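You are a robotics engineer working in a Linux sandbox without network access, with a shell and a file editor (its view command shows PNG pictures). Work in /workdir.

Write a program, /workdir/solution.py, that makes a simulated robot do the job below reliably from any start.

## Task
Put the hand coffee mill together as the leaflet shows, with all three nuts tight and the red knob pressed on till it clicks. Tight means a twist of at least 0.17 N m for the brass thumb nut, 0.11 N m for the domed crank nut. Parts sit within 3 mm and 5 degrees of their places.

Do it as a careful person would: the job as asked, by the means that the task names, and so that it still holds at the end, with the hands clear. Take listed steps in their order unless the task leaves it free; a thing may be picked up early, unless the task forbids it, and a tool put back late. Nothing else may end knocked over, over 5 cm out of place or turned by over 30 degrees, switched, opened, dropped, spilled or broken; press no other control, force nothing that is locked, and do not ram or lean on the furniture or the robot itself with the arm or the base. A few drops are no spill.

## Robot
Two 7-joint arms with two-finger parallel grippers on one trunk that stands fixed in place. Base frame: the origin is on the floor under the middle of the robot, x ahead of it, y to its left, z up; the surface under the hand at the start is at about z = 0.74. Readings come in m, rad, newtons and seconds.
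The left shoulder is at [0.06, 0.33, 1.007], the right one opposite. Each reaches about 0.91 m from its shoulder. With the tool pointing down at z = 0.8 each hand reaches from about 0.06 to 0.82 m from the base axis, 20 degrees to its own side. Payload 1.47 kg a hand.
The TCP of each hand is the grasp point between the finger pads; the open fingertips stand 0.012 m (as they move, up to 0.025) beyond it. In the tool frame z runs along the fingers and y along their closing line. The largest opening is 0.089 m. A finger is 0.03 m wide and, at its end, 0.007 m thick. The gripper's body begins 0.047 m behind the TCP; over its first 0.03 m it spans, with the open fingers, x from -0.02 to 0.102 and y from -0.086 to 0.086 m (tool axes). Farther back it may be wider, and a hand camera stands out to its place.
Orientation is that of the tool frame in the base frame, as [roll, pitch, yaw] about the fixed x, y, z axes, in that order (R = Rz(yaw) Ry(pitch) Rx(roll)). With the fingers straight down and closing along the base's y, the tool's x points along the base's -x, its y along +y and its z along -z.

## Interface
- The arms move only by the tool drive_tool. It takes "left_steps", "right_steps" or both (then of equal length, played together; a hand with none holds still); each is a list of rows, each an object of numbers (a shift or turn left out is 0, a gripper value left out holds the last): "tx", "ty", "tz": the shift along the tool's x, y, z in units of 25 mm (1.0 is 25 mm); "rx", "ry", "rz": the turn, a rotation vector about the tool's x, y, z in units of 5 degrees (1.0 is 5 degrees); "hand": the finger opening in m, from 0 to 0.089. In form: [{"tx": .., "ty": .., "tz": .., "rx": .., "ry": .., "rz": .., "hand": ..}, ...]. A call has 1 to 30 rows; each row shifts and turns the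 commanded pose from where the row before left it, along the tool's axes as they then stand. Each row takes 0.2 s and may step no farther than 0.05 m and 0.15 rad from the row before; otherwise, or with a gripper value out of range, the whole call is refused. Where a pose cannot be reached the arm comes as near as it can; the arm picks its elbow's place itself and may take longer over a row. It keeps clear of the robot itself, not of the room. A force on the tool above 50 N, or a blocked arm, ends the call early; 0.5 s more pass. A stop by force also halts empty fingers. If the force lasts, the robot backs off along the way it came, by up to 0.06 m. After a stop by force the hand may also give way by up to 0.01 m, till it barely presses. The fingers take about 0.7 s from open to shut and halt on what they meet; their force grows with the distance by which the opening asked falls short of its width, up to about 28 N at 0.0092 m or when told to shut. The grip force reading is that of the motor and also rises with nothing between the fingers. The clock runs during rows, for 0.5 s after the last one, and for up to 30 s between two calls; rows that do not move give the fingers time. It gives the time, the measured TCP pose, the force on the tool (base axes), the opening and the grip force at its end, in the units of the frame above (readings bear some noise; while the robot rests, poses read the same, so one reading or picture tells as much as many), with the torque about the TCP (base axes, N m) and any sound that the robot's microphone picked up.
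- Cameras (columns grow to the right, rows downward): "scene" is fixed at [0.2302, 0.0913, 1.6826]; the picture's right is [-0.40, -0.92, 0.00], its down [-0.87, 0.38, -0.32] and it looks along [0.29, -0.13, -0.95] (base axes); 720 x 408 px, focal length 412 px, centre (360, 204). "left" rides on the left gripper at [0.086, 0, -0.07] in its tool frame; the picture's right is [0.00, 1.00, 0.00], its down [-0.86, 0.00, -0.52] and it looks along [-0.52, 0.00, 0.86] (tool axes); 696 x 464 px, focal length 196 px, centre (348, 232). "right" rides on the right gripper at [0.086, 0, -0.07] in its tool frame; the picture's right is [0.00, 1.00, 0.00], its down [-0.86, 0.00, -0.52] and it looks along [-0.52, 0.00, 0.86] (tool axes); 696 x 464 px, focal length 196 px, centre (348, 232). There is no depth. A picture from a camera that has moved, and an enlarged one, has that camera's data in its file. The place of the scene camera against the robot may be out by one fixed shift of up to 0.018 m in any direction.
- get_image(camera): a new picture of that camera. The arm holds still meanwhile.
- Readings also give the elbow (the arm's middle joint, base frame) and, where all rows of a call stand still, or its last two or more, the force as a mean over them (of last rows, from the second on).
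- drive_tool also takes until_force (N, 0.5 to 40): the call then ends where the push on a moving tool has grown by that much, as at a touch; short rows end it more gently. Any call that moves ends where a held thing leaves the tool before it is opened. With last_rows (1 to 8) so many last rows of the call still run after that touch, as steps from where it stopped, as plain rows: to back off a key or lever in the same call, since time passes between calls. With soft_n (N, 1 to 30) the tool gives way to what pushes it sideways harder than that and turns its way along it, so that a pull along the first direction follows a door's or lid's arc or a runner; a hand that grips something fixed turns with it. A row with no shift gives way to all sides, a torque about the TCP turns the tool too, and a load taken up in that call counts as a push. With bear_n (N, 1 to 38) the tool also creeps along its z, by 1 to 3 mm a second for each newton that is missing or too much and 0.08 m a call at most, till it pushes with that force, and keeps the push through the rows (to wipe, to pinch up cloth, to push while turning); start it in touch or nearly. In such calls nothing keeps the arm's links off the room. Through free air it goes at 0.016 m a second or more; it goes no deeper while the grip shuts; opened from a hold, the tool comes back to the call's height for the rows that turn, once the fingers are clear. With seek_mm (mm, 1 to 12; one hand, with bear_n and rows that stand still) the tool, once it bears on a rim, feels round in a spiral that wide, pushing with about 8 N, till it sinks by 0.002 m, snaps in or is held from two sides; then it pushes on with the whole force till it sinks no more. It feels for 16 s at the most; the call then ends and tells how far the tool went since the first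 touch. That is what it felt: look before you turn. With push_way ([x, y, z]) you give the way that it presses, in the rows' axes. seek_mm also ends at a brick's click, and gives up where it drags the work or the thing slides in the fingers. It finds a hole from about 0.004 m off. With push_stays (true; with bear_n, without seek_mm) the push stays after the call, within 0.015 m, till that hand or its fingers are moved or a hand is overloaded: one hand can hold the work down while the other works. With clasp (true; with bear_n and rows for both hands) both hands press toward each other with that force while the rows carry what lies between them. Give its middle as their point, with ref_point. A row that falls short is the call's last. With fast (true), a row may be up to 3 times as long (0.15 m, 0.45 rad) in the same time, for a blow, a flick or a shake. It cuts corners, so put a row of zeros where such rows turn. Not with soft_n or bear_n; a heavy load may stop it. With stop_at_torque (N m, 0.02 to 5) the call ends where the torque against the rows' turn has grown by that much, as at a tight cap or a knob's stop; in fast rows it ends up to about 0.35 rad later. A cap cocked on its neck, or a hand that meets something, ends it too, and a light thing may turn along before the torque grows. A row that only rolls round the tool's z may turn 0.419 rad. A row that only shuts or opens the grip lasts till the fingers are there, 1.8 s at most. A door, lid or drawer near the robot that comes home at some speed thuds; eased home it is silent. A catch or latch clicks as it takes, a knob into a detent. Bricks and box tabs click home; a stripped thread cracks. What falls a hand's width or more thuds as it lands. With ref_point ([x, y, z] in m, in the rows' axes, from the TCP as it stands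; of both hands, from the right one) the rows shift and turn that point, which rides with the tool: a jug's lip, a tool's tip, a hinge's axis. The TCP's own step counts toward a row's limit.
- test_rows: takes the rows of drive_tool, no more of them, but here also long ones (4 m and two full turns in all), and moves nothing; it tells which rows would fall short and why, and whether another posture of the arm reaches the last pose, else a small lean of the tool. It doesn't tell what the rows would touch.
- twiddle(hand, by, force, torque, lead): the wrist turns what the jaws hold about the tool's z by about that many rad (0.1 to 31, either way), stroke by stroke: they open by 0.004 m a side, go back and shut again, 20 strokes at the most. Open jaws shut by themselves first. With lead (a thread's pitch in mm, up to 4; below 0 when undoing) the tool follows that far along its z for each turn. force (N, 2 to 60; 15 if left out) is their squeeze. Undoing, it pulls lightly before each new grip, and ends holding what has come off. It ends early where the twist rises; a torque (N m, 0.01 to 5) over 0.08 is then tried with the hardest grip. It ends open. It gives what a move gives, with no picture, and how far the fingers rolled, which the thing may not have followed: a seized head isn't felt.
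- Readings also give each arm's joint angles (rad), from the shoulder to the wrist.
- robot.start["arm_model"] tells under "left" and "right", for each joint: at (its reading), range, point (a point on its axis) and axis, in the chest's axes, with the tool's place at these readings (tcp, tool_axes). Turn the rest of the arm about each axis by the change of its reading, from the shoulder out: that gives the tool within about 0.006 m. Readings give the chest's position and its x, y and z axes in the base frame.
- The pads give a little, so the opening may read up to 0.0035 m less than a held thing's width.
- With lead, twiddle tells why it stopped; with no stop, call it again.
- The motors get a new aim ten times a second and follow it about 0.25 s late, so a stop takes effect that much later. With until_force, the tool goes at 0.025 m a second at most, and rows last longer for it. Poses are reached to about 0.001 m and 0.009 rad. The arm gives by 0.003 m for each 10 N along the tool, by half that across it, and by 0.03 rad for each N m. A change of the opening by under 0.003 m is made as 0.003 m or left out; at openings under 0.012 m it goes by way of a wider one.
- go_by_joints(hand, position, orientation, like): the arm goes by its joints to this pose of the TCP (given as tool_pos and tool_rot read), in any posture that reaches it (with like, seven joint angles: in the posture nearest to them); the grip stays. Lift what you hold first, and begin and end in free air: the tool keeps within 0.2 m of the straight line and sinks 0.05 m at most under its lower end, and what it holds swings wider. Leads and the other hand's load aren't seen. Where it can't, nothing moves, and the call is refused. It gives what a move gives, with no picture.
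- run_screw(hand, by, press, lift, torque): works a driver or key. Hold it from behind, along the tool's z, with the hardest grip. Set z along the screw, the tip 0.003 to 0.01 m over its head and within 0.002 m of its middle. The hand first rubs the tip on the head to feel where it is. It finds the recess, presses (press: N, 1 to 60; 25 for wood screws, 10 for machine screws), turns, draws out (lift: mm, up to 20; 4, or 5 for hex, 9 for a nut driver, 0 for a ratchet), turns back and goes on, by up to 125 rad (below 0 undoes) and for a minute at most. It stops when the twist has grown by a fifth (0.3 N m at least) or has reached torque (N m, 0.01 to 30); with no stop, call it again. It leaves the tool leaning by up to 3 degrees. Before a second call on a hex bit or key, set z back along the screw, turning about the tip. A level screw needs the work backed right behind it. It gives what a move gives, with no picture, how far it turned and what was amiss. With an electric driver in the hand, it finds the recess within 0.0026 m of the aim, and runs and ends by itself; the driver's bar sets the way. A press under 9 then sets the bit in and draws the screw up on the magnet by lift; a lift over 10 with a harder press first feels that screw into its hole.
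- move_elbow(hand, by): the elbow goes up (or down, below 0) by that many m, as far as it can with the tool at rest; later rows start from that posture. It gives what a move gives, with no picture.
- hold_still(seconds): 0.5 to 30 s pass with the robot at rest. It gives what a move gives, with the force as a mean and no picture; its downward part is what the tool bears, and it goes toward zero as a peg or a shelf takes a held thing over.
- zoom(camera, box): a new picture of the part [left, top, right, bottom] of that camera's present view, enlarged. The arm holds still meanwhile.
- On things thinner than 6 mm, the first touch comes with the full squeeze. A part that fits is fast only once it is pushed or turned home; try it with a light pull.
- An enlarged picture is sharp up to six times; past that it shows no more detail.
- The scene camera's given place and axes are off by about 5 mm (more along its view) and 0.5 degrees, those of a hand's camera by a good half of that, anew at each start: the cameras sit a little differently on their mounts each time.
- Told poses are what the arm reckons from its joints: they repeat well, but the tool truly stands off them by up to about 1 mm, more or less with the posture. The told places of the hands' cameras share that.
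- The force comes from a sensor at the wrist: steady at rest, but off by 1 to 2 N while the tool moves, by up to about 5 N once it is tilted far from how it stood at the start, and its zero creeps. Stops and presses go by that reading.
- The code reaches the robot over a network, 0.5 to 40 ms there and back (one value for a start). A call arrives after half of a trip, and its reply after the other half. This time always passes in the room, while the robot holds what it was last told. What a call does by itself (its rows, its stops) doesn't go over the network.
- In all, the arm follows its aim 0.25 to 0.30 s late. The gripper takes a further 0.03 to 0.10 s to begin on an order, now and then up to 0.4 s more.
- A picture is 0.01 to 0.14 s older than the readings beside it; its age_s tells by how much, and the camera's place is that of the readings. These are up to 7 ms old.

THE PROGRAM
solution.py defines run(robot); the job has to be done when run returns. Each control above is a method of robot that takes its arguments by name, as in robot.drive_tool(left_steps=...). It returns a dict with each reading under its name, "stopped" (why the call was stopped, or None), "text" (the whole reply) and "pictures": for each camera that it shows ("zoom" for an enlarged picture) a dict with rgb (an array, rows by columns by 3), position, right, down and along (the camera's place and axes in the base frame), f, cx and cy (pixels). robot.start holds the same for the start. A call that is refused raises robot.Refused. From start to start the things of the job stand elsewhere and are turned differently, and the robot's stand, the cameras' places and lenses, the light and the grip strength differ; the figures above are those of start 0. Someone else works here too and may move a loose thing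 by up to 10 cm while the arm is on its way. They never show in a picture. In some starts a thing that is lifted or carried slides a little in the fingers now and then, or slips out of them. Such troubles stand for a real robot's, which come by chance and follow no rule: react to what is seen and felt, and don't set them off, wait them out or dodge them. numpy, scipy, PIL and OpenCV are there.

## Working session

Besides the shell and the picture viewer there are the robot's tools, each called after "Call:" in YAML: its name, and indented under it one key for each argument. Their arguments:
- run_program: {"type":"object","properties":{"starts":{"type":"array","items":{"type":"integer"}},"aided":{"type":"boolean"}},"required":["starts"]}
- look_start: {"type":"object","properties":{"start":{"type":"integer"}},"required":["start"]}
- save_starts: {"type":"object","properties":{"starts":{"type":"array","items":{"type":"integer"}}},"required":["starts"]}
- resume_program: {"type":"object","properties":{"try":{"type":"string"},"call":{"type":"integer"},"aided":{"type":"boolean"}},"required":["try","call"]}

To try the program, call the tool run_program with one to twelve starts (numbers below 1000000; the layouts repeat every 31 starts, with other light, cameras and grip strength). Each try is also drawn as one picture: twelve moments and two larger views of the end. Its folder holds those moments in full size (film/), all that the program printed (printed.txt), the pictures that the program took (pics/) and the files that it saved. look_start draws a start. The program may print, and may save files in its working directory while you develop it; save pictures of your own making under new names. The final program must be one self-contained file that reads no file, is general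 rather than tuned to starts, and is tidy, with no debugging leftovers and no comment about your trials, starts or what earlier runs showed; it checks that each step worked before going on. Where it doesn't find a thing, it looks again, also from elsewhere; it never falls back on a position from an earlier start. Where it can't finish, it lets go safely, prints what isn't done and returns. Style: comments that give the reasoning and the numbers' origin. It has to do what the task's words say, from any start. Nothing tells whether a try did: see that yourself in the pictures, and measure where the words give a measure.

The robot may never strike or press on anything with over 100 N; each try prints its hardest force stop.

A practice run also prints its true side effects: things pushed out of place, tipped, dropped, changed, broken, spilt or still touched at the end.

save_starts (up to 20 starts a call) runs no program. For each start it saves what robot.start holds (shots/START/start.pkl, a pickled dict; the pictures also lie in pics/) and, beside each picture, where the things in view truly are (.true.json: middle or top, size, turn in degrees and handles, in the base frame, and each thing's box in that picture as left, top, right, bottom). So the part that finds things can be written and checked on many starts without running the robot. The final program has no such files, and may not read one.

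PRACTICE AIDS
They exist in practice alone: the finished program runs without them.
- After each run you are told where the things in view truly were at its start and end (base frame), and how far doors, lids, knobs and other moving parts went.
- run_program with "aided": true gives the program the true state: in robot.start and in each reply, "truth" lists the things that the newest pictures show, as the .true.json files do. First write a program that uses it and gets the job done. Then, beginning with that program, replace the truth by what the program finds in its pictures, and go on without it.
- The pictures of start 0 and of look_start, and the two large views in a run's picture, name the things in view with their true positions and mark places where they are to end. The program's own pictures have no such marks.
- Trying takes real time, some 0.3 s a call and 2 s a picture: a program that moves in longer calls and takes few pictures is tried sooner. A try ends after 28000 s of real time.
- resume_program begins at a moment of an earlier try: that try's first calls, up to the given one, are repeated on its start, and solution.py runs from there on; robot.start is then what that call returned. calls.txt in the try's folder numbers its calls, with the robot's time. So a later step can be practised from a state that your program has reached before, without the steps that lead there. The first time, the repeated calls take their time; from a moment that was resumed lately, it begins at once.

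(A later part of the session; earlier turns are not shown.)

```bash
cd /workdir; cat dev/p7_bench.py
```

```text
# ---------------------------------------------------------------- keeping track of the bench

SMALL_PARTS = [drawer, ring, hopper, thumb_nut, thumb_nut, bush, cover, collar, crank, domed_nut, knob]
WIDE = [174, 40, 522, 302]         # the part of a hand's picture that looks down and is not hidden by the hand
ALL_ROUND = deg(np.arange(0, 360, 45))
DRAWER_WAY = Solid((-195, -58, 10), (-HALF_BOX, 58, 60))      # room for drawer and fingers before the slot


class Bench(Hands):
    """Finds the mill and the parts, and fetches parts from among the others."""

    def part(self, kind, number=0):
        return [part for part in self.parts if part.kind is kind][number]

    def vantage(self, eye, arm=None, facing=0):
        """Brings a camera to `eye`, looking straight down, with the hand on the side away from `facing`.

        Gives its arm, or None if none gets there.
        """
        bearings = deg([0, -15, 15, -30, 30, -50, 50])
        poses = [Pose(eye - R @ CAMERA.p, R) for R in (attitude(facing + b, deg(30)) for b in bearings)]
        try:
            arm, pose, q = self.best(poses, WIDE_OPEN, 0 * UP, arms=arm and [arm], extra=np.abs(bearings))
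        except Trouble:
            return None
        self.travel(arm, pose, q)
        return arm

    def calibrate(self, arm):
        """Finds how the arm's camera sits, first by its own fingers and then by parallax on the mill."""
        best = 0
        for x, y in ((430, 60), (400, -20), (460, 140)):      # other places give other backgrounds
            self.travel(arm, Pose([x, y * arm.sign, 1000], attitude(0, deg(35))))
            views = []
            for width in (16, WIDE_OPEN):
                arm.grip(width)
                views.append(arm.picture([203, 230, 493, 423]))
            camera, support = camera_from_fingers(views)
            log("camera", arm.side, camera.p, spin_of(CAMERA.R.T @ camera.R) * 1000, "sup %.2f" % support)  # DEV
            if support > best:
                arm.camera, best = camera, support
            if best > 0.55:
                break
        if self.mill is None:
            self.find_mill(arm)
        lid = np.mgrid[-55:56:6, -55:56:6, LID:LID + 1].reshape(3, -1).T
        tools, sights, tints, yaws = [], [], [], []
        for x, y, z in ((-90, -70, 300), (-50, 40, 165), (0, -40, 165), (0, 70, 300)):
            if self.vantage(self.mill.outward([x, y * arm.sign, LID + z]), arm):
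                view = arm.look(self.mill.outward(LID * UP), 70)
                pose, support = fit([view], BOX, self.mill, [5, 5, 5, 0, 0, 0.03], search=9, pivot=LID * UP, first=2.5)
                log("parallax", pose.p, "sup %.2f" % support); show("par", view, (BOX, pose))  # DEV
                if support > SURE:
                    tools.append(view.tool)
                    yaws.append(pose.yaw)
                    sights.append(view.eye.inward(pose.outward(LID * UP)))
                    tints.append(view.tint(pose.outward(lid[np.hypot(lid[:, 0], lid[:, 1]) > 28])))
        if len(sights) < 3:
            self.mill = None
            raise Trouble("the mill was not seen well enough")
        arm.camera, error = camera_from_parallax(arm.camera, tools, sights)
        arm.wood = tints[0]
        log("camera", arm.camera.p, spin_of(CAMERA.R.T @ arm.camera.R) * 1000, "error %.2f" % error)  # DEV
        place = np.mean([(tool @ arm.camera).outward(sight) for tool, sight in zip(tools, sights)], 0)
        self.mill = self.room = Pose([*place[:2], BENCH], yawed(np.mean(yaws)))

    def stack(self):
        """The shape of the mill as far as it is put together, without what is hidden or free to turn."""
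        fitted = [part for part in self.parts if part.seat]
        left_out = (ring, crank, knob) if any(part.kind is hopper for part in fitted) else ()
        return BOX + [Moved(piece, part.seat) for part in fitted if part.kind not in left_out for piece in part.kind.shape]

    def move_mill(self, pose):
        self.mill = pose
        for part in self.parts:
            if part.seat:
                part.pose = pose @ part.seat

    def settle(self, part, seat):
        """Notes that the part is fitted."""
        part.seat, part.pose, part.lost = seat, self.mill @ seat, False

    def fit_mill(self, view, pose):
        """The mill's pose near this one, and its support. Its round parts tell the place, but not the yaw."""
        shape = self.stack()
        slid = slide_search(view, shape, [pose], np.eye(3)[:2], 7)[0][1]
        return max((fit([view], shape, start, [3, 3, 0, 0, 0, 0.02], search=2)
                    for start in (slid, turn_search(view, shape, slid, deg(8)))), key=lambda result: result[1])

    def find_mill(self, arm):
        """Looks for the mill from high above, across the bench."""
        kind = Kind("mill", self.stack(), WOOD, MILL_HULL, tilts=(0,))
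        for x, y in ((560, -35), (560, -200), (560, 130), (400, -35), (680, -35)):
            if self.vantage([x, y, BENCH + 410], arm):
                view = arm.picture(WIDE)
                show("wide", view)  # DEV
                # The drawer's slot faces the robot, and the box looks alike from all four sides.
                for _, (match, pose) in zip(range(3), Chart(view).matches(kind, kind.stances[0], deg(35))):
                    close = arm.look(pose.outward(LID * UP), 80)
                    pose, support = self.fit_mill(close, pose)
                    log("mill?", pose.p, round(np.degrees(pose.yaw), 1), "match %.2f sup %.2f" % (match, support)); show("mill", close, (kind.shape, pose))  # DEV
                    if support > SURE + 0.05:
                        self.room = self.room or pose
                        return self.move_mill(pose)
        raise Trouble("the mill is not to be seen")

    def locate(self, view):
        """Measures the mill anew, as it slides a little whenever it is worked on."""
        pose, support = self.fit_mill(view, self.mill)
        log("mill", pose.p, pose.p - self.mill.p, round(np.degrees(pose.yaw), 1), "sup %.2f" % support); show("mill", view, (self.stack(), pose))  # DEV
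        if support < SURE:
            raise Trouble("the mill is not where it was")
        self.move_mill(pose)

    def over_mill(self, point):
        return np.abs(self.mill.inward(point)[:2]).max() < HALF_BOX + 20

    def vacancy(self, *but):
        """A test of whether a point is within this job's part of the bench, and not inside a known thing."""
        solids = self.things(*but)

        def vacant(point):
            x, y, _ = self.room.inward(point)
            return -480 < x < 260 and abs(y) < 440 and min(solid.distance(point) for solid in solids) > 5
        return vacant

    def survey(self):
        """Calibrates each arm and lets it look over its side of the bench."""
        self.busy, self.parts, sightings = self.busy or self.arms[0], [], []
        kinds = SMALL_PARTS + [rest]
        for arm in self.arms[::-1]:
            self.calibrate(arm)
            for x, y in ((-30, 220), (-290, 130)):
                if self.vantage(self.mill.outward([x, y * arm.sign, 340]), arm):
                    chart = Chart(arm.picture(WIDE))
                    show("survey", chart.view)  # DEV
                    vacant = self.vacancy()
                    for kind in dict.fromkeys(kinds):
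                        sightings += chart.sightings(kind, kind.stances[0], lambda p: vacant(np.r_[p[:2], BENCH + 5]))
        self.parts = [Part(kind, pose or self.mill, lost=not pose) for kind, pose in zip(kinds, assign(sightings, kinds))]
        # The spindle shows little from above; it stands in its rest, whose base is 12 mm thick.
        stand = self.parts[-1]
        self.parts.append(Part(spindle, stand.pose + 12 * UP, stand.lost))
        self.search_all()

    def inspect(self, part, point):
        """Looks at what lies round `point` from above and from two sides. Gives the part's pose there, and its support."""
        kind, views = part.kind, []
        near = [solid for other in self.loose() if np.linalg.norm(other.middle - point) < 130 for solid in other.solids()]
        near += [Moved(piece, self.mill) for piece in self.stack() if np.linalg.norm((self.mill.p - point)[:2]) < 170]
        # The sides away from the mill come first. The hand turns toward the point, or a finger would hide it.
        sides = sorted(deg([0, 55, -55, 100, -100]), key=lambda facing: heading(facing) @ (point - self.mill.p))
        for offset, facing in [(0, 0)] + [(150, facing) for facing in sides]:
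            eye = point - offset * heading(facing) + (200 + kind.radius) * UP
            arm = self.vantage(eye, facing=facing / 2) or self.vantage(eye + 80 * UP, facing=facing / 2)
            if arm:
                views.append(arm.look(point, kind.radius + 30))
                views[-1].screens = near
            if len(views) == 3:
                break
        if len(views) < 2:
            return None, 0
        pose, support = identify(views, kind, point, part.pose)
        [show("insp", view, (kind.shape, pose)) for view in views]  # DEV
        for view in views:
            view.screens = []      # they are drawn too large for a part that lies right beside them
        middle, colour = pose.outward(kind.middle), max(likeness(view, kind, pose) for view in views)
        log("inspect", kind.name, middle, "tilt %.0f sup %.2f colour %.2f" % (np.degrees(pose.tilt), support, colour))  # DEV
        taken = any(np.linalg.norm(other.middle - middle) < 8 for other in self.parts if other.kind.tint == kind.tint and not other.lost)
        return pose, support * (colour > 0.3 and not taken)

    def scan(self, part, place):
        """Scores and middles, best first, of what looks like the part in a wide picture above `place`."""
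        kind, eye = part.kind, np.array([min(place[0], self.room.p[0] + 40), place[1], BENCH + 330])
        arm = self.vantage(eye) or self.vantage(eye + [-40, 0, 70])
        if arm is None:
            return []
        arm.grip(WIDE_OPEN)
        view, found, aloft = arm.picture(WIDE), [], []
        show("search", view)  # DEV
        bench, mill = Chart(view), Chart(view, self.mill.p)
        vacant = self.vacancy(*[self.part(rest)] * (kind is spindle))
        heights = [LID] + [z for z, under in ((140, hopper), (170, crank)) if self.part(under).seat]
        for stance in kind.stances:
            if not 0.1 < abs(stance.R[2, 2]) < 0.995:              # stances in between look enough like these
                found += bench.sightings(kind, stance, lambda p: vacant(p + 8 * UP))
                for height in heights if np.linalg.norm((eye - self.mill.p)[:2]) < 200 else ():
                    aloft += mill.sightings(kind, stance + height * UP, lambda p: self.over_mill(p) and vacant(p + 8 * UP))
        if kind is spindle:
            found += [(score, kind, pose + 12 * UP) for score, _, pose in bench.sightings(rest, rest.stances[0], vacant)]
        found += sorted(aloft, key=lambda entry: -entry[0])[:2]       # the mill's many edges must not crowd out the bench
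        return sorted(((score, pose.outward(kind.middle)) for score, _, pose in found), key=lambda entry: -entry[0])

    def leads(self, part):
        """Points where a lost part may be: round where it was last, then all over the bench, the faint ones last."""
        last, faint = part.middle, []
        if self.over_mill(last):
            yield last
        places = [self.room.outward([x, y, 0]) for x in (-300, -130, 40) for y in (-230, 0, 230)]
        for place in [last] + sorted(places, key=lambda place: np.linalg.norm(place - last)):
            found = self.scan(part, place)[:8]
            log("search", part.kind.name, *["%.2f %s" % (s, p.round()) for s, p in found[:4]])  # DEV
            yield from (point for k, (score, point) in enumerate(found[:4]) if score > (0.48 if k or faint else 0.3))
            if place is last:
                yield np.r_[last[:2], BENCH + part.kind.middle[2]]
            faint += found
        yield from (point for _, point in sorted(faint, key=lambda entry: -entry[0])[:16])

    def search(self, part):
        """Follows the leads till one is convincing; if none is, the best of them is given a try."""
        kind, tried, best, most = part.kind, [], None, SURE + 0.05
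        # The mill's own straight edges give the drawer or the crank a support of up to a half.
        enough = 0.53 if kind.folds == 1 else SURE + 0.12
        for point in self.leads(part):
            if all(np.linalg.norm(point - other) > 12 for other in tried):
                tried.append(point)
                pose, support = self.inspect(part, point)
                on_mill = support and self.over_mill(pose.outward(kind.middle))
                if support > (enough if on_mill and kind.folds == 1 else most):
                    best, most = pose, support
                if most > enough:
                    break
        if best is None:
            raise Trouble(f"the {kind.name} is not to be seen")
        part.pose, part.lost = best, False
        if kind is spindle and abs(best.p[2] - BENCH - 12) < 6 and not part.lying:
            self.part(rest).pose, self.part(rest).lost = best - 12 * UP, False

    def search_all(self):
        for part in self.parts:
            if part.lost and part.kind is not rest:
                self.search(part)

    def spots(self, part, yaws=ALL_ROUND, tilt=None):
        """Poses on clear places of the bench, with the part at one of these yaws and as it lies now, or at `tilt`."""
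        kind, R = part.kind, yawed(-part.pose.yaw) @ part.pose.R
        if tilt is not None:
            R = spin(unit(np.cross(UP, R[:, 2])) * (tilt - part.pose.tilt)) @ R
        stance = kind.resting(R)
        grid = self.room.outward(np.mgrid[-380:-119:15, -240:241:15, 12:13].reshape(3, -1).T)
        room = np.min([solid.distance(grid) for solid in self.things(part) + [DRAWER_WAY.at(self.mill)]], 0)
        room -= np.linalg.norm(stance.outward(kind.skin)[:, :2], axis=1).max()
        worth, poses = np.minimum(room, 55) - 0.03 * np.linalg.norm(grid - [450, 0, BENCH], axis=1), []
        for _ in range(3):
            k = worth.argmax()
            if room[k] > 12:
                poses += [Pose([*grid[k, :2], 0], yawed(yaw)) @ stance for yaw in yaws]
            worth[np.linalg.norm(grid - grid[k], axis=1) < 80] = -np.inf
        return poses

    def set_down(self, arm, goals):
        goal, q = self.choose(arm, goals, HOVER * UP)
        tool = goal @ arm.held.inverse()
        self.travel(arm, tool + HOVER * UP, q)
        arm.move(tool + 10 * UP, step=5, until_force=5)
        if not arm.stopped:
            arm.move(tool - 50 * UP, step=2, until_force=3)
        part = arm.load
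        self.release(arm, HOVER * UP)
        part.pose = goal
        part.lost = goal.tilt > 0.1        # it may tip or roll

    def set_aside(self, part, yaws=ALL_ROUND):
        """Moves the part to a clear place, if the fingers can get at it."""
        goals = self.spots(part, yaws)
        plan = goals and self.plan(part, goals, HOVER * UP, part.kind.grasps)
        if plan:
            self.set_down(self.pick(part, *plan), goals)
        return bool(plan)

    def drag(self, part):
        """Draws a part that the fingers cannot get round toward the open, under their shut tips."""
        kind, solids = part.kind, self.things(part)
        skin = part.pose.outward(kind.skin) + 3 * UP
        room = lambda shift: min(20, *(solid.distance(skin + shift).min() for solid in solids))
        ways = [50 * heading(a) for a in deg(np.arange(0, 360, 22.5))]
        worth = lambda way: 5 * min(room(k * way) for k in (0.2, 0.5)) + room(way) + 0.2 * way @ unit([450, 0, BENCH] - part.middle)
        # They press over its middle, or else where a grasp has its place. In a hollow part they sink in and hook it.
        poses = []
        for point in [part.middle] + [part.pose.outward(grasp.pivot) for grasp in kind.grasps]:
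            above = point + np.arange(80, -20, -1.0)[:, None] * UP
            for top in above[np.any([solid.holds(above) for solid in part.solids()], 0)][:1]:
                poses += [fingertip(top, bearing, lean) for lean in deg([20, 35, 50]) for bearing in deg(np.arange(0, 360, 12))]
        way = max(ways, key=worth)
        arm, pose, q = self.best(poses, 0, HOVER * UP + way, part, extra=np.arange(len(poses)) // 90 * 3)
        log("drag", kind.name, way, pose.p)  # DEV
        self.travel(arm, pose + HOVER * UP + way, q)
        arm.grip(0)
        part.lost = True
        arm.move(pose + 12 * UP, step=5, until_force=4)
        arm.move(arm.aim - 40 * UP, step=2, until_force=2)
        arm.drive([arm.aim + k * way for k in np.linspace(0, 1, 20)], bear_n=4, push_way=(-UP @ arm.aim.R).tolist())
        arm.move(arm.aim + HOVER * UP, step=10)
        part.pose = part.pose + way

    def topple(self, part):
        """Tips a flat part that stands on edge, held by its faces, till it falls on its underside. Tells whether there was room."""
        slab, way = part.solids()[0], unit(-part.pose.R[:, 2] * [1, 1, 0])
        tips, width = slab.pose.p + (slab.half[1] - 10) * UP, 2 * slab.half[2] + 10
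        foot = np.r_[(slab.pose.p + slab.half[2] * way)[:2], BENCH]
        roll = Pose([0, 0, 0]).turned(deg(45) * np.cross(UP, way), foot) + 6 * UP
        bearing = wrap(np.arctan2(way[1], way[0]) + np.pi / 2, np.pi)      # of the two, the one that points away from the robot
        ends = [roll @ Pose(tips - tip_reach(width) * R[:, 2], R) for R in (attitude(bearing, lean) for lean in deg([0, 20, 40]))]
        try:
            arm, end, q = self.best(ends, width, roll.inverse(), part)
        except Trouble:
            return False
        start = roll.inverse() @ end
        self.travel(arm, start + HOVER * UP, q)
        arm.grip(width)
        part.lost = True
        arm.move(start, step=5, until_force=4)
        arm.grip(0)
        arm.move(end, step=2, until_force=8)
        arm.grip(width)
        arm.move(arm.aim - 30 * arm.aim.R[:, 2], step=5)
        arm.move(arm.aim + HOVER * UP, step=10)
        arm.move(start + (HOVER + 20) * UP)
        return True

    def stand_up(self, part):
        """Brings a fallen part upright, or nearer to that. Tells whether there was a way.

        Over the bench one hand can lean by about 90 degrees. For more, the part goes to the other hand;
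        one that is too small for two hands is first laid on its side.
        """
        kind, pose = part.kind, part.pose
        if kind in (cover, collar) and pose.tilt > 1.3 or kind.folds == 1 and abs(pose.R[2, 1]) > 0.9:
            return self.topple(part)
        for tilt in (0, deg(15), None, deg(30), deg(90), deg(105)):        # let go at a small tilt, it drops onto its base
            if tilt is None:
                for grasp in kind.grasps[::-1]:
                    plan = self.plan(part, kind.alike(pose), HOVER * UP, [grasp])
                    if plan and self.counter_holds(kind, grasp, plan[2]):
                        self.set_down(self.hand_over(self.pick(part, *plan)), self.spots(part, tilt=0))
                        return True
            elif 0.3 < pose.tilt - tilt < 1.7:
                # On its side it may drop the last bit, so that the fingers need no room under it.
                goals = [goal + 10 * (tilt > 1) * UP for goal in self.spots(part, tilt=tilt)]
                plan = goals and self.plan(part, goals, HOVER * UP, kind.grasps)
                if plan:
                    self.set_down(self.pick(part, *plan), goals)
                    part.lost = True
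                    return True
        return False

    def loose(self):
        return [part for part in self.parts if part.kind is not rest and not part.seat and not part.lost]

    def fetch(self, part, goals, way):
        """Picks the part up so that it can go to one of the goals, and gives the arm that has it.

        If no hold serves, the part is first stood up, or moved and turned. If it is hemmed in, a loose
        neighbour is moved, or it is dragged away from a fixed one. Only the knob's seat leaves room for a level hand.
        """
        kind = part.kind
        for _ in range(8):
            self.search_all()
            plan = (kind is knob or not part.lying) and self.plan(part, goals, way, kind.grasps[:1])
            if plan:
                return self.pick(part, *plan)
            if part.lying and part.pose.tilt > 2 * (kind is knob) and self.stand_up(part):
                continue
            if self.set_aside(part, ALL_ROUND if kind.folds > 2 or part.lying else goals[0].yaw + deg([0, -45, 45])):
                continue
            near = sorted((other for other in self.loose() if other is not part),
                          key=lambda other: np.linalg.norm(other.middle - part.middle))
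            if not (self.plan(part, kind.alike(part.pose), HOVER * UP, kind.grasps, *near) and any(map(self.set_aside, near[:3]))):
                self.drag(part)
        raise Trouble(f"the fingers cannot get at the {kind.name}")
```

```bash
cd /workdir; cat dev/p4_room.py dev/p5_find.py
```

```text
# ---------------------------------------------------------------- room for the hands

class Solid:
    """Room to keep out of: a box between two corners, or the upright cylinder that fills it."""

    def __init__(self, low, high, rounded=False, frame=Pose([0, 0, 0])):
        self.half, self.pose = np.subtract(high, low) / 2, frame @ Pose(np.add(high, low) / 2)
        self.rounded = rounded

    def at(self, frame):
        return Solid(-self.half, self.half, self.rounded, frame @ self.pose)

    def distance(self, points):
        d = np.abs(self.pose.inward(points))
        if self.rounded:
            d = np.stack([np.hypot(d[..., 0], d[..., 1]), d[..., 2]], -1) - self.half[1:]
        else:
            d = d - self.half
        return np.linalg.norm(d.clip(0), axis=-1) + d.max(-1).clip(None, 0)

    def holds(self, points):
        return self.distance(points) < 1

    def skin(self, spacing=10):
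        """Points all over the surface."""
        ticks = [np.linspace(-h, h, int(2 * h / spacing) + 2) for h in self.half]
        points = np.stack(np.meshgrid(*ticks), -1).reshape(-1, 3)
        points = points[(np.abs(points) > self.half - 1e-6).any(1)]
        if self.rounded:
            points[:, :2] = unit(points[:, :2]) * np.abs(points[:, :2]).max(1, keepdims=True)
        return self.pose.outward(points)


def post(radius, top, x=0.0, y=0.0, foot=0.0):
    return Solid((x - radius, y - radius, foot), (x + radius, y + radius, top), rounded=True)


# The fittings of the workplace, in the mill's frame.
# The leaflets lean back from a line behind the mill. They are drawn 3 mm small, which the hand's margins
# make up for, since a part may stand in a gap between them that is hardly wider than the hand.
LEAFLETS = Pose([128, 0, 0], spin([0, deg(31), 0]))
FITTINGS = [*[Solid((0, a, 0), (170, b, 310), frame=LEAFLETS) for a, b in ((-800, -326), (-188, 223), (315, 760))],
            post(76, 24, -135, -360),                                                   # tower stand
            *[post(8, 235, x, y) for x, y in ((-77, -360), (-163, -311), (-163, -410))],    # and its rods
            post(36, 14, 17, -367), *[post(24, 14, x, y) for x, y in ((66, -367), (-7, -326), (-7, -408))],
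            Solid((-400, -800, 0), (110, -450, 180)),                                   # its loose parts
            *[post(23, 13, x, 284) for x in (-171, -95, -19)], post(28, 10, 65, 279),   # valve handwheels, seal
            Solid((-230, 330, 0), (110, 760, 65))]                                      # valve manifold
MILL_HULL = [Solid((-94, -76, 0), (74, 76, PLATE)), Solid((-63, -63, 0), (63, 63, LID)),
             *[post(3, STUD_TOP, x, y) for x, y, _ in STUDS]]


def hand_solids(width):
    """The hand with its camera, in the tool frame."""
    return [Solid(*block) for block in hand_blocks(width)] + [Solid((31, -25, -100), (103, 25, -47))]


def hand_points(width):
    """Points on the hand, and the margin that each needs: least at the tips, which are known best."""
    points = np.vstack([solid.skin() for solid in hand_solids(width)])
    return points, np.interp(points[:, 2], [-90, -47, 5], [8, 3, 0])


LINK = 52.0                        # radius of balls that enclose the arm's links


def link_points(arm, q):
    """Middles of such balls from the shoulder to the hand, for rows of joint angles.

    The forearm runs along the fifth joint's axis and widens to the wrist; the link after it is bent square.
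    """
    p, R, joints, axes = arm.forward(q)
    wrist, back, across = joints[:, 5], arm.sign * axes[:, 4], 38 * axes[:, 5]
    root, fork, bend = wrist + 280 * back, wrist + 150 * back, p - 257 * R[:, :, 2]
    links = [(joints[:, 1], joints[:, 2]), (joints[:, 3], root), (root, fork), (fork, wrist + across),
             (fork, wrist - across), (wrist, bend), (bend, p - 175 * R[:, :, 2])]
    return np.concatenate([np.linspace(a, b, 5, axis=1) for a, b in links], 1)


def clearance(arm, q, width, solids, load=None):
    """How far the arm, its hand and its load (points in the tool frame) stay from the solids.

    The bench counts only where it is touched, since the fingertips work just above it.
    """
    p, R, _, _ = arm.forward(q)
    points, margins = hand_points(width)
    if load is not None:
        points, margins = np.vstack([points, load]), np.r_[margins, np.zeros(len(load))]
    hand, links = points @ R.transpose(0, 2, 1) + p[:, None], link_points(arm, q)
    low = np.minimum((hand[..., 2] - margins).min(1), links[..., 2].min(1) - LINK) - BENCH
    room = np.where(low < -0.5, low, 40.0)
    for solid in solids:
        room = np.minimum(room, solid.distance(links).min(1) - LINK)
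        near = solid.distance(p - 50 * R[:, :, 2]) < 170
        if near.any():
            room[near] = np.minimum(room[near], (solid.distance(hand[near]) - margins).min(1))
    return room


def rate(arm, poses, width, solids, way, least=1.0):
    """The cost (infinite where it cannot be done) and the joint angles of working at each tool pose.

    The tool comes from the pose moved by `way` (a shift, or a Pose for a turn), and needs `least` room all along.
    """
    q, merit = arm.postures(poses)
    q_out, merit_out = arm.solve([way @ pose if isinstance(way, Pose) else pose + way for pose in poses], q, rounds=16)
    merit = np.minimum(merit, merit_out)
    room = np.where(merit > 0.03, 40.0, -np.inf)
    for share in (0, 0.15, 0.4, 1):
        left = room > least
        if left.any():
            room[left] = np.minimum(room[left], clearance(arm, (q + share * (q_out - q))[left], width, solids))
    # Little room and a posture near a singular one both count against a pose.
    cost = 12 / room.clip(1, 25) - 3 * room.clip(-9, 0) + 0.1 / merit.clip(0.03, 0.09) + 0.15 * np.abs(q[:, 4]) + 0.1 * np.abs(q[:, 6])
    return np.where(room > least, cost, np.inf), q_out


# ---------------------------------------------------------------- kinds of parts and how they are held

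class Grasp:
    """A way to hold a part, in the part's frame.

    The fingers close to `width` on the upright line through `spot`, which runs `bite` = (across, back)
    from the pad's tip. The tips reach down to the height `floor`, or from below up to `roof`.
    `bearings` are the directions that the tool may have (degrees).
    """

    def __init__(self, width, floor, roof, spot=(0, 0), bite=(-5, 5), bearings=(0,)):
        self.width, self.floor, self.roof, self.bite, self.bearings = width, floor, roof, bite, deg(bearings)
        self.opening, self.pivot = width + 10, np.array([*spot, floor + 6])

    def hold(self, bearing, lean, from_below=False):
        """The tool's pose in the part's frame."""
        R, tip = attitude(bearing, lean), tip_reach(self.width)
        corners = [(R @ [x, 0, tip + 1])[2] for x in (-15.5, 15.5)]
        across = np.copysign(self.bite[0], self.bite[0] * np.sin(2 * lean))
        p = self.pivot - R @ [across, 0, tip - self.bite[1]]
        p[2] = self.roof - max(corners) if from_below else self.floor - min(corners)
        return Pose(p, R)


class Kind:
    """A kind of part: its shape, its colour, the room that it takes, and its grasps, of which the first fits it.

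    `folds` is the number of turned positions that look and serve alike. It may come to rest
    tipped about its y by one of `tilts`, or about its x by one of `rolls` (degrees).
    """

    def __init__(self, name, shape, tint, hull, *grasps, folds=48, tilts=(0, 25, 63, 90, 155, 179.9), rolls=()):
        self.name, self.shape, self.tint, self.hull, self.grasps, self.folds = name, shape, tint, hull, grasps, folds
        self.skin = np.vstack([solid.skin() for solid in hull])
        low, high = self.skin.min(0), self.skin.max(0)
        self.middle, self.top = (low + high) / 2, high[2]
        self.radius = np.linalg.norm(self.skin - self.middle, axis=1).max()
        points = np.random.default_rng(0).uniform(low, high, (5000, 3))
        self.flesh = points[np.any([piece.holds(points) for piece in shape], 0)][:200]     # where its colour shows
        self.stances = [self.resting(spin(deg(turn))) for turn in [(0, -tilt, 0) for tilt in tilts] + [(roll, 0, 0) for roll in rolls]]

    def resting(self, R):
        """The pose with these axes that touches the bench, with the middle above the origin."""
        return Pose([*-(R @ self.middle)[:2], BENCH - (self.skin @ R[2]).min()], R)

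    def alike(self, pose):
        """The poses that look the same. A lying part has only one that keeps the closing line level."""
        folds = self.folds if abs(pose.R[2, 2]) > 0.85 else 1
        return [pose @ Pose([0, 0, 0], yawed(2 * np.pi * k / folds)) for k in range(folds)]


# Tints are taken against the mill's wooden lid, which cancels the light's and the camera's cast.
WOOD, BRASS, RED, BLUE = (0, 0, 0), (-0.07, 0.6, 0), (0.72, -0.3, -0.1), (-0.7, -0.83, 0.1)
WHITE, STEEL, IRON, PALE_WOOD = (-0.32, -0.32, 0.9), (-0.31, -0.25, 0.35), (-0.31, -0.35, -0.3), (-0.12, -0.05, 0.5)

# Floors: 1.5 clears the bench; ring and bush sink into their seats by 12 and 8.5; the spindle is
# held by its shaft, and the hopper above the studs that come up through its ears.
drawer = Kind("drawer", DRAWER, WOOD,
              [Solid((0, -28, 0), (TRAY, 28, 33)), Solid((-8, -33, 0), (0, 33, 38)), Solid((-24, -8, 11), (-8, 8, 28))],
              Grasp(65, 6, 28, (-4, 0), (0, 12), (0, 180)), Grasp(56, 10, 23, (52, 0), (0, 12), (0, 180)),
              folds=1, tilts=(0, 8, 90, 179.9), rolls=(90, -90))
ring = Kind("ring burr", RING, STEEL, [post(22, 24)], Grasp(44, 13.5, 18), tilts=(0, 25, 90, 155, 179.9))
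spindle = Kind("spindle", SPINDLE, STEEL, [post(14, 42), post(6, 128)],
               Grasp(12, 58, 100, bite=(3, 8)), Grasp(28.4, 1.5, 20), tilts=(0, 95))
hopper = Kind("hopper", HOPPER, BLUE, [post(30, 50), Solid((-81, -10, 0), (81, 10, EAR))],
              Grasp(59.6, 27, 26, bite=(0, 6), bearings=range(0, 180, 15)), folds=2, tilts=(0, 179.9), rolls=(90,))
thumb_nut = Kind("thumb nut", THUMB_NUT, BRASS, [post(8, 9), post(12.1, 19, foot=8)], Grasp(24.2, 4, 17.5))
bush = Kind("bush", BUSH, WHITE, [post(8, 9), post(12, 23, foot=8)], Grasp(24, 10, 21.5))
cover = Kind("cover", COVER, WOOD, [post(30, 11)], Grasp(60, 1.5, 9.5), tilts=(0, 25, 55, 90))
collar = Kind("collar", COLLAR, BRASS, [post(16, 10)], Grasp(31.6, 1.5, 8.5), tilts=(0, 25, 55, 90))
crank = Kind("crank", CRANK_HUB + CRANK_ARM, IRON,
             [post(12.4, 10), Solid((0, -6, 0), (CRANK_LENGTH, 6, 10)), post(9.6, 10, CRANK_LENGTH), post(3, 27, CRANK_LENGTH)],
             Grasp(24.8, 1.5, 9.5, bearings=(-30, -15, 0, 15, 30, 150, 165, 180, 195, 210)),
             Grasp(12, 1.5, 14, (42, 0), (0, 5), (0, 180)), Grasp(19.1, 1.5, 14, (CRANK_LENGTH, 0), bearings=(0, 180)),
             folds=1, tilts=(0, -168), rolls=(90, -90))
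domed_nut = Kind("domed nut", DOMED_NUT, BRASS, [post(9, 5), post(12.1, 23, foot=5)], Grasp(24.2, 3, 21.5))
knob = Kind("knob", KNOB, RED, [post(14, 38)], Grasp(28, 12, 36.5, bite=(0, 8)), tilts=(90, 0, 179.9))     # it is laid out on its side
rest = Kind("spindle's rest", REST, PALE_WOOD, [post(30, 12), post(22, 26)])


class Part:
    """A thing on the bench. If it is `lost`, its pose only tells where to begin looking for it."""

    def __init__(self, kind, pose, lost=False):
        self.kind, self.pose, self.lost = kind, pose, lost
        self.seat = None           # its pose in the mill's frame, once it is fitted

    @property
    def middle(self):
        return self.pose.outward(self.kind.middle)

    @property
    def lying(self):
        return self.pose.tilt > 0.55

    def holds(self, grasp, lean):
        """Tool poses in the part's frame for taking it as it stands or lies."""
        bearings, holds = grasp.bearings, []
        if not self.lying:
            return [grasp.hold(bearing, lean) for bearing in bearings]
        if self.pose.tilt < 2.6:           # on its side: the closing line must be level, and the fingers point down
            x, y, _ = -np.sign(lean) * self.pose.R[2]
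            bearings = [np.arctan2(y, x)] if self.kind.folds > 1 else [b for b in bearings if heading(b) @ unit([x, y, 0]) > 0.96]
        ground = max(BENCH, self.pose.outward(self.kind.skin)[:, 2].min())
        for bearing in bearings:
            tool = self.pose @ grasp.hold(bearing, lean, from_below=self.pose.tilt > 2.6)
            low = tool.outward([[x, 0, tip_reach(grasp.width) + 1] for x in (-15.5, 15.5)])[:, 2].min()
            holds.append(self.pose.inverse() @ (tool + max(ground + 1.5 - low, 0) * UP))
        hand = hand_points(grasp.opening)[0]
        return [hold for hold in holds if min(solid.distance(hold.outward(hand)).min() for solid in self.kind.hull) > 1]

    def solids(self):
        return [] if self.lost else [solid.at(self.pose) for solid in self.kind.hull]


# ---------------------------------------------------------------- finding things on the bench

SURE = 0.3                         # share of a shape's edges that must show; bare bench gives half of that


class Chart:
    """A picture taken from above, laid flat at any height, in which shapes are sought by their edges."""

    def __init__(self, view, around=None):
        self.view, self.fields = view, {}
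        h, w = view.rgb.shape[:2]
        rays = np.c_[(np.array([[0, 0], [w, 0], [0, h], [w, h]]) - view.centre) / view.f, np.ones(4)] @ view.eye.R.T
        corners = view.eye.p + rays * (BENCH - view.eye.p[2]) / np.minimum(rays[:, 2:], -0.5)
        if around is not None:
            corners = around + [[-150], [150]]
        self.low, self.high = corners.min(0)[:2], corners.max(0)[:2]

    def field(self, z, pitch):
        """The edge field of the level plane at height z: columns along x, rows along y."""
        if (z, pitch) not in self.fields:
            view = self.view
            lens = np.array([[view.f, 0, view.centre[0]], [0, view.f, view.centre[1]], [0, 0, 1]])
            warp = lens @ view.eye.R.T @ np.array([[pitch, 0, 0], [0, pitch, 0], [*self.low, z] - view.eye.p]).T
            flat = cv2.warpPerspective(view.log, warp, ((self.high - self.low) / pitch).astype(int),
                                       flags=cv2.INTER_LINEAR | cv2.WARP_INVERSE_MAP, borderMode=cv2.BORDER_REPLICATE)
            self.fields[z, pitch] = edge_field(flat, 0.7, 0.05)
        return self.fields[z, pitch]

    def matches(self, kind, stance, turns):
        """Scores and poses, best first, where the kind's edges match; `stance` is turned by up to `turns`."""
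        points, tangents = visible_edges(kind.shape, stance.inward(stance.outward(kind.middle) + 400 * UP))
        points, tangents = stance.outward(points), tangents @ stance.R.T
        keep = np.flatnonzero(np.abs(tangents[:, 2]) < 0.7)
        keep = keep[::len(keep) // 80 + 1]
        points, slopes = points[keep], np.arctan2(tangents[keep, 1], tangents[keep, 0])
        pitch = 2.0 if kind.radius > 45 else 1.1
        radius = np.hypot(*points[:, :2].T).max() / pitch
        rim = int(radius) + 2
        w, h = ((self.high - self.low) / pitch).astype(int) - 2 * rim
        best, best_yaw = np.zeros((2, h, w), np.float32)
        for yaw in np.arange(-turns, turns + 1e-6, 1.6 / radius):       # the outermost edge moves by 1.6 cells a step
            cells = np.round((points @ yawed(yaw).T)[:, :2] / pitch).astype(int) + rim
            score = np.zeros_like(best)
            for (i, j), z, angle in zip(cells, points[:, 2], 2 * (slopes + yaw) + np.pi):
                for channel, weight in zip(self.field(3 * round(z / 3), pitch), (np.cos(angle), np.sin(angle))):
                    cv2.scaleAdd(channel[j:j + h, i:i + w], weight / len(points), score, score)
            best_yaw[score > best] = yaw
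            best = np.maximum(best, score)
        peaks = np.argwhere((best == cv2.dilate(best, np.ones((7, 7)))) & (best > 0.2))
        for j, i in sorted(peaks, key=lambda peak: -best[tuple(peak)]):
            yield best[j, i], Pose([*(self.low + (np.array([i, j]) + rim) * pitch), 0], yawed(best_yaw[j, i])) @ stance

    def sightings(self, kind, stance, free):
        """Score (0 to 1), kind and pose for the likeliest places of a kind, among those that `free` allows.

        A place counts by its edge match, by its colour, and by how much of the shape fits there.
        """
        turns = np.pi / kind.folds if kind.folds <= 2 else np.pi * (abs(stance.R[2, 2]) < 0.7)
        found = []
        for match, pose in self.matches(kind, stance, turns):
            middle = pose.outward(kind.middle)
            colour = likeness(self.view, kind, pose) if free(middle) else 0
            if colour > 0.3:
                tries = [pose, pose.turned(np.pi * UP, middle)] if turns > 3 else [pose]     # the ends may be swapped
                pose, support = max((fit([self.view], kind.shape, pose, [3, 3, 0, 0, 0, 0.1 * (turns > 0)], first=2.5,
                                         pivot=kind.middle) for pose in tries), key=lambda result: result[1])
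                found.append((colour * np.sqrt(match * support), kind, pose))
            if len(found) == 5 or found and match < 0.7 * found[0][0]:
                break
        return found


def likeness(view, kind, pose):
    """How well the colour at this pose suits the kind, from 0 to 1. Shadows make brightness a weak sign."""
    points = pose.outward(kind.flesh)
    seen = view.shows(points)
    if seen.mean() < 0.6:
        return 0.0
    return np.exp(-np.square((view.tint(points[seen]) - view.wood - kind.tint) / [0.25, 0.3, 1.1]).sum())


def assign(sightings, kinds):
    """The poses of the wanted kinds (None where one is not seen), such that no place is used twice."""
    places, table = [], []
    for score, kind, pose in sorted(sightings, key=lambda sighting: -sighting[0]):
        middle = pose.outward(kind.middle)[:2]
        k = next((k for k, place in enumerate(places) if np.linalg.norm(place - middle) < 15), len(places))
        if k == len(places):
            places.append(middle)
            table.append({})
        table[k][kind] = max(table[k].get(kind, (0, None)), (score, pose), key=lambda entry: entry[0])
    scores = np.array([[row.get(kind, (0,))[0] for row in table] for kind in kinds]).reshape(len(kinds), -1)
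    poses = [None] * len(kinds)
    for i, k in zip(*linear_sum_assignment(-scores)):
        if scores[i, k] > 0.28:
            poses[i] = table[k][kinds[i]][1]
        log("found", kinds[i].name, table[k].get(kinds[i], (0, Pose([0, 0, 0])))[1].p, np.sort(scores[i])[::-1][:3], scores[i, k])  # DEV
    return poses


def identify(views, kind, point, guess):
    """The pose of a fallen part near `point`, from a picture from above and others from the sides, and its support.

    Each stance is laid on the first picture, slid along that line of sight to suit the others, and fitted
    to all. The pose wins that has the most agreeing edges beyond those that agree by chance.
    """
    top, tries = views[0], []
    if np.linalg.norm(guess.outward(kind.middle) - point) < 12:
        tries.append((fit(views, kind.shape, guess, [1, 1, 3, 0.03, 0.03, 0.1], pivot=kind.middle, first=2.5)[0], 0.04))
    for stance in kind.stances:
        yaws = np.arange(0, 2 * np.pi / (kind.folds if abs(stance.R[2, 2]) > 0.999 else 1), max(3 / kind.radius, 0.06))
        height = stance.outward(kind.middle)[2]
        on_bench, starts = point[2] < height + 18, []
        poses = [Pose([*point[:2], height if on_bench else point[2]], yawed(yaw) @ stance.R) @ Pose(-kind.middle) for yaw in yaws]
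        reach = 30 if kind is drawer else 16       # with its ends mistaken, the drawer's middle is 24 mm off
        for _, pose in slide_search(top, kind.shape, poses, np.eye(3)[:2], reach)[:-1]:
            if len(starts) < 3 and all(np.trace(pose.R @ other.R.T) < 2.7 for other in starts):      # 30 degrees apart
                starts.append(pose)
        for pose in starts:
            if on_bench:           # lying flat on the bench is likelier than leaning on something
                tries.append((fit(views, kind.shape, pose, [3, 3, 0, 0, 0, 0.15], pivot=kind.middle, first=2.5)[0], 0.04))
            shifts = np.arange(-30, 30, 0.5)[:, None] * unit(top.eye.p - pose.outward(kind.middle))
            sides = [(view, *edges_in(view, kind.shape, pose)) for view in views[1:]]
            pose += shifts[np.argmax(sum(len(p) * matcher(view, pose, 1.5)(p, t, shifts) for view, p, t in sides if len(p)))]
            for first in (0.9, 0.55):
                pose, _ = fit(views, kind.shape, pose, [3, 3, 3, 0.2, 0.2, 0.2], pivot=kind.middle, first=first * kind.radius ** 0.5)
            tries.append((pose, 0))
    results = []
    for pose, bonus in tries:      # the cameras disagree a little, so each picture gets its own small shift
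        counts = np.array([len(edges_in(view, kind.shape, pose)[0]) for view in views])
        supports = np.array([fit([view], kind.shape, pose, [0.5, 0.5, 0.5, 0, 0, 0], first=0.8)[1] for view in views])
        results.append(((supports - SURE + bonus) @ counts, pose, supports @ counts / max(counts.sum(), 200)))
    log("identify", *["%.0f:%.0f/%.2f" % (np.degrees(p.tilt), w, s) for w, p, s in sorted(results, key=lambda r: -r[0])[:4]])  # DEV
    _, pose, support = max(results, key=lambda result: result[0], default=(0, guess, 0))
    if pose.tilt < 0.05:
        pose = Pose(pose.outward(kind.middle), yawed(pose.yaw)) @ Pose(-kind.middle)
    height = pose.outward(kind.skin)[:, 2].min() - BENCH
    return pose - height * (height < 4) * UP, support
```

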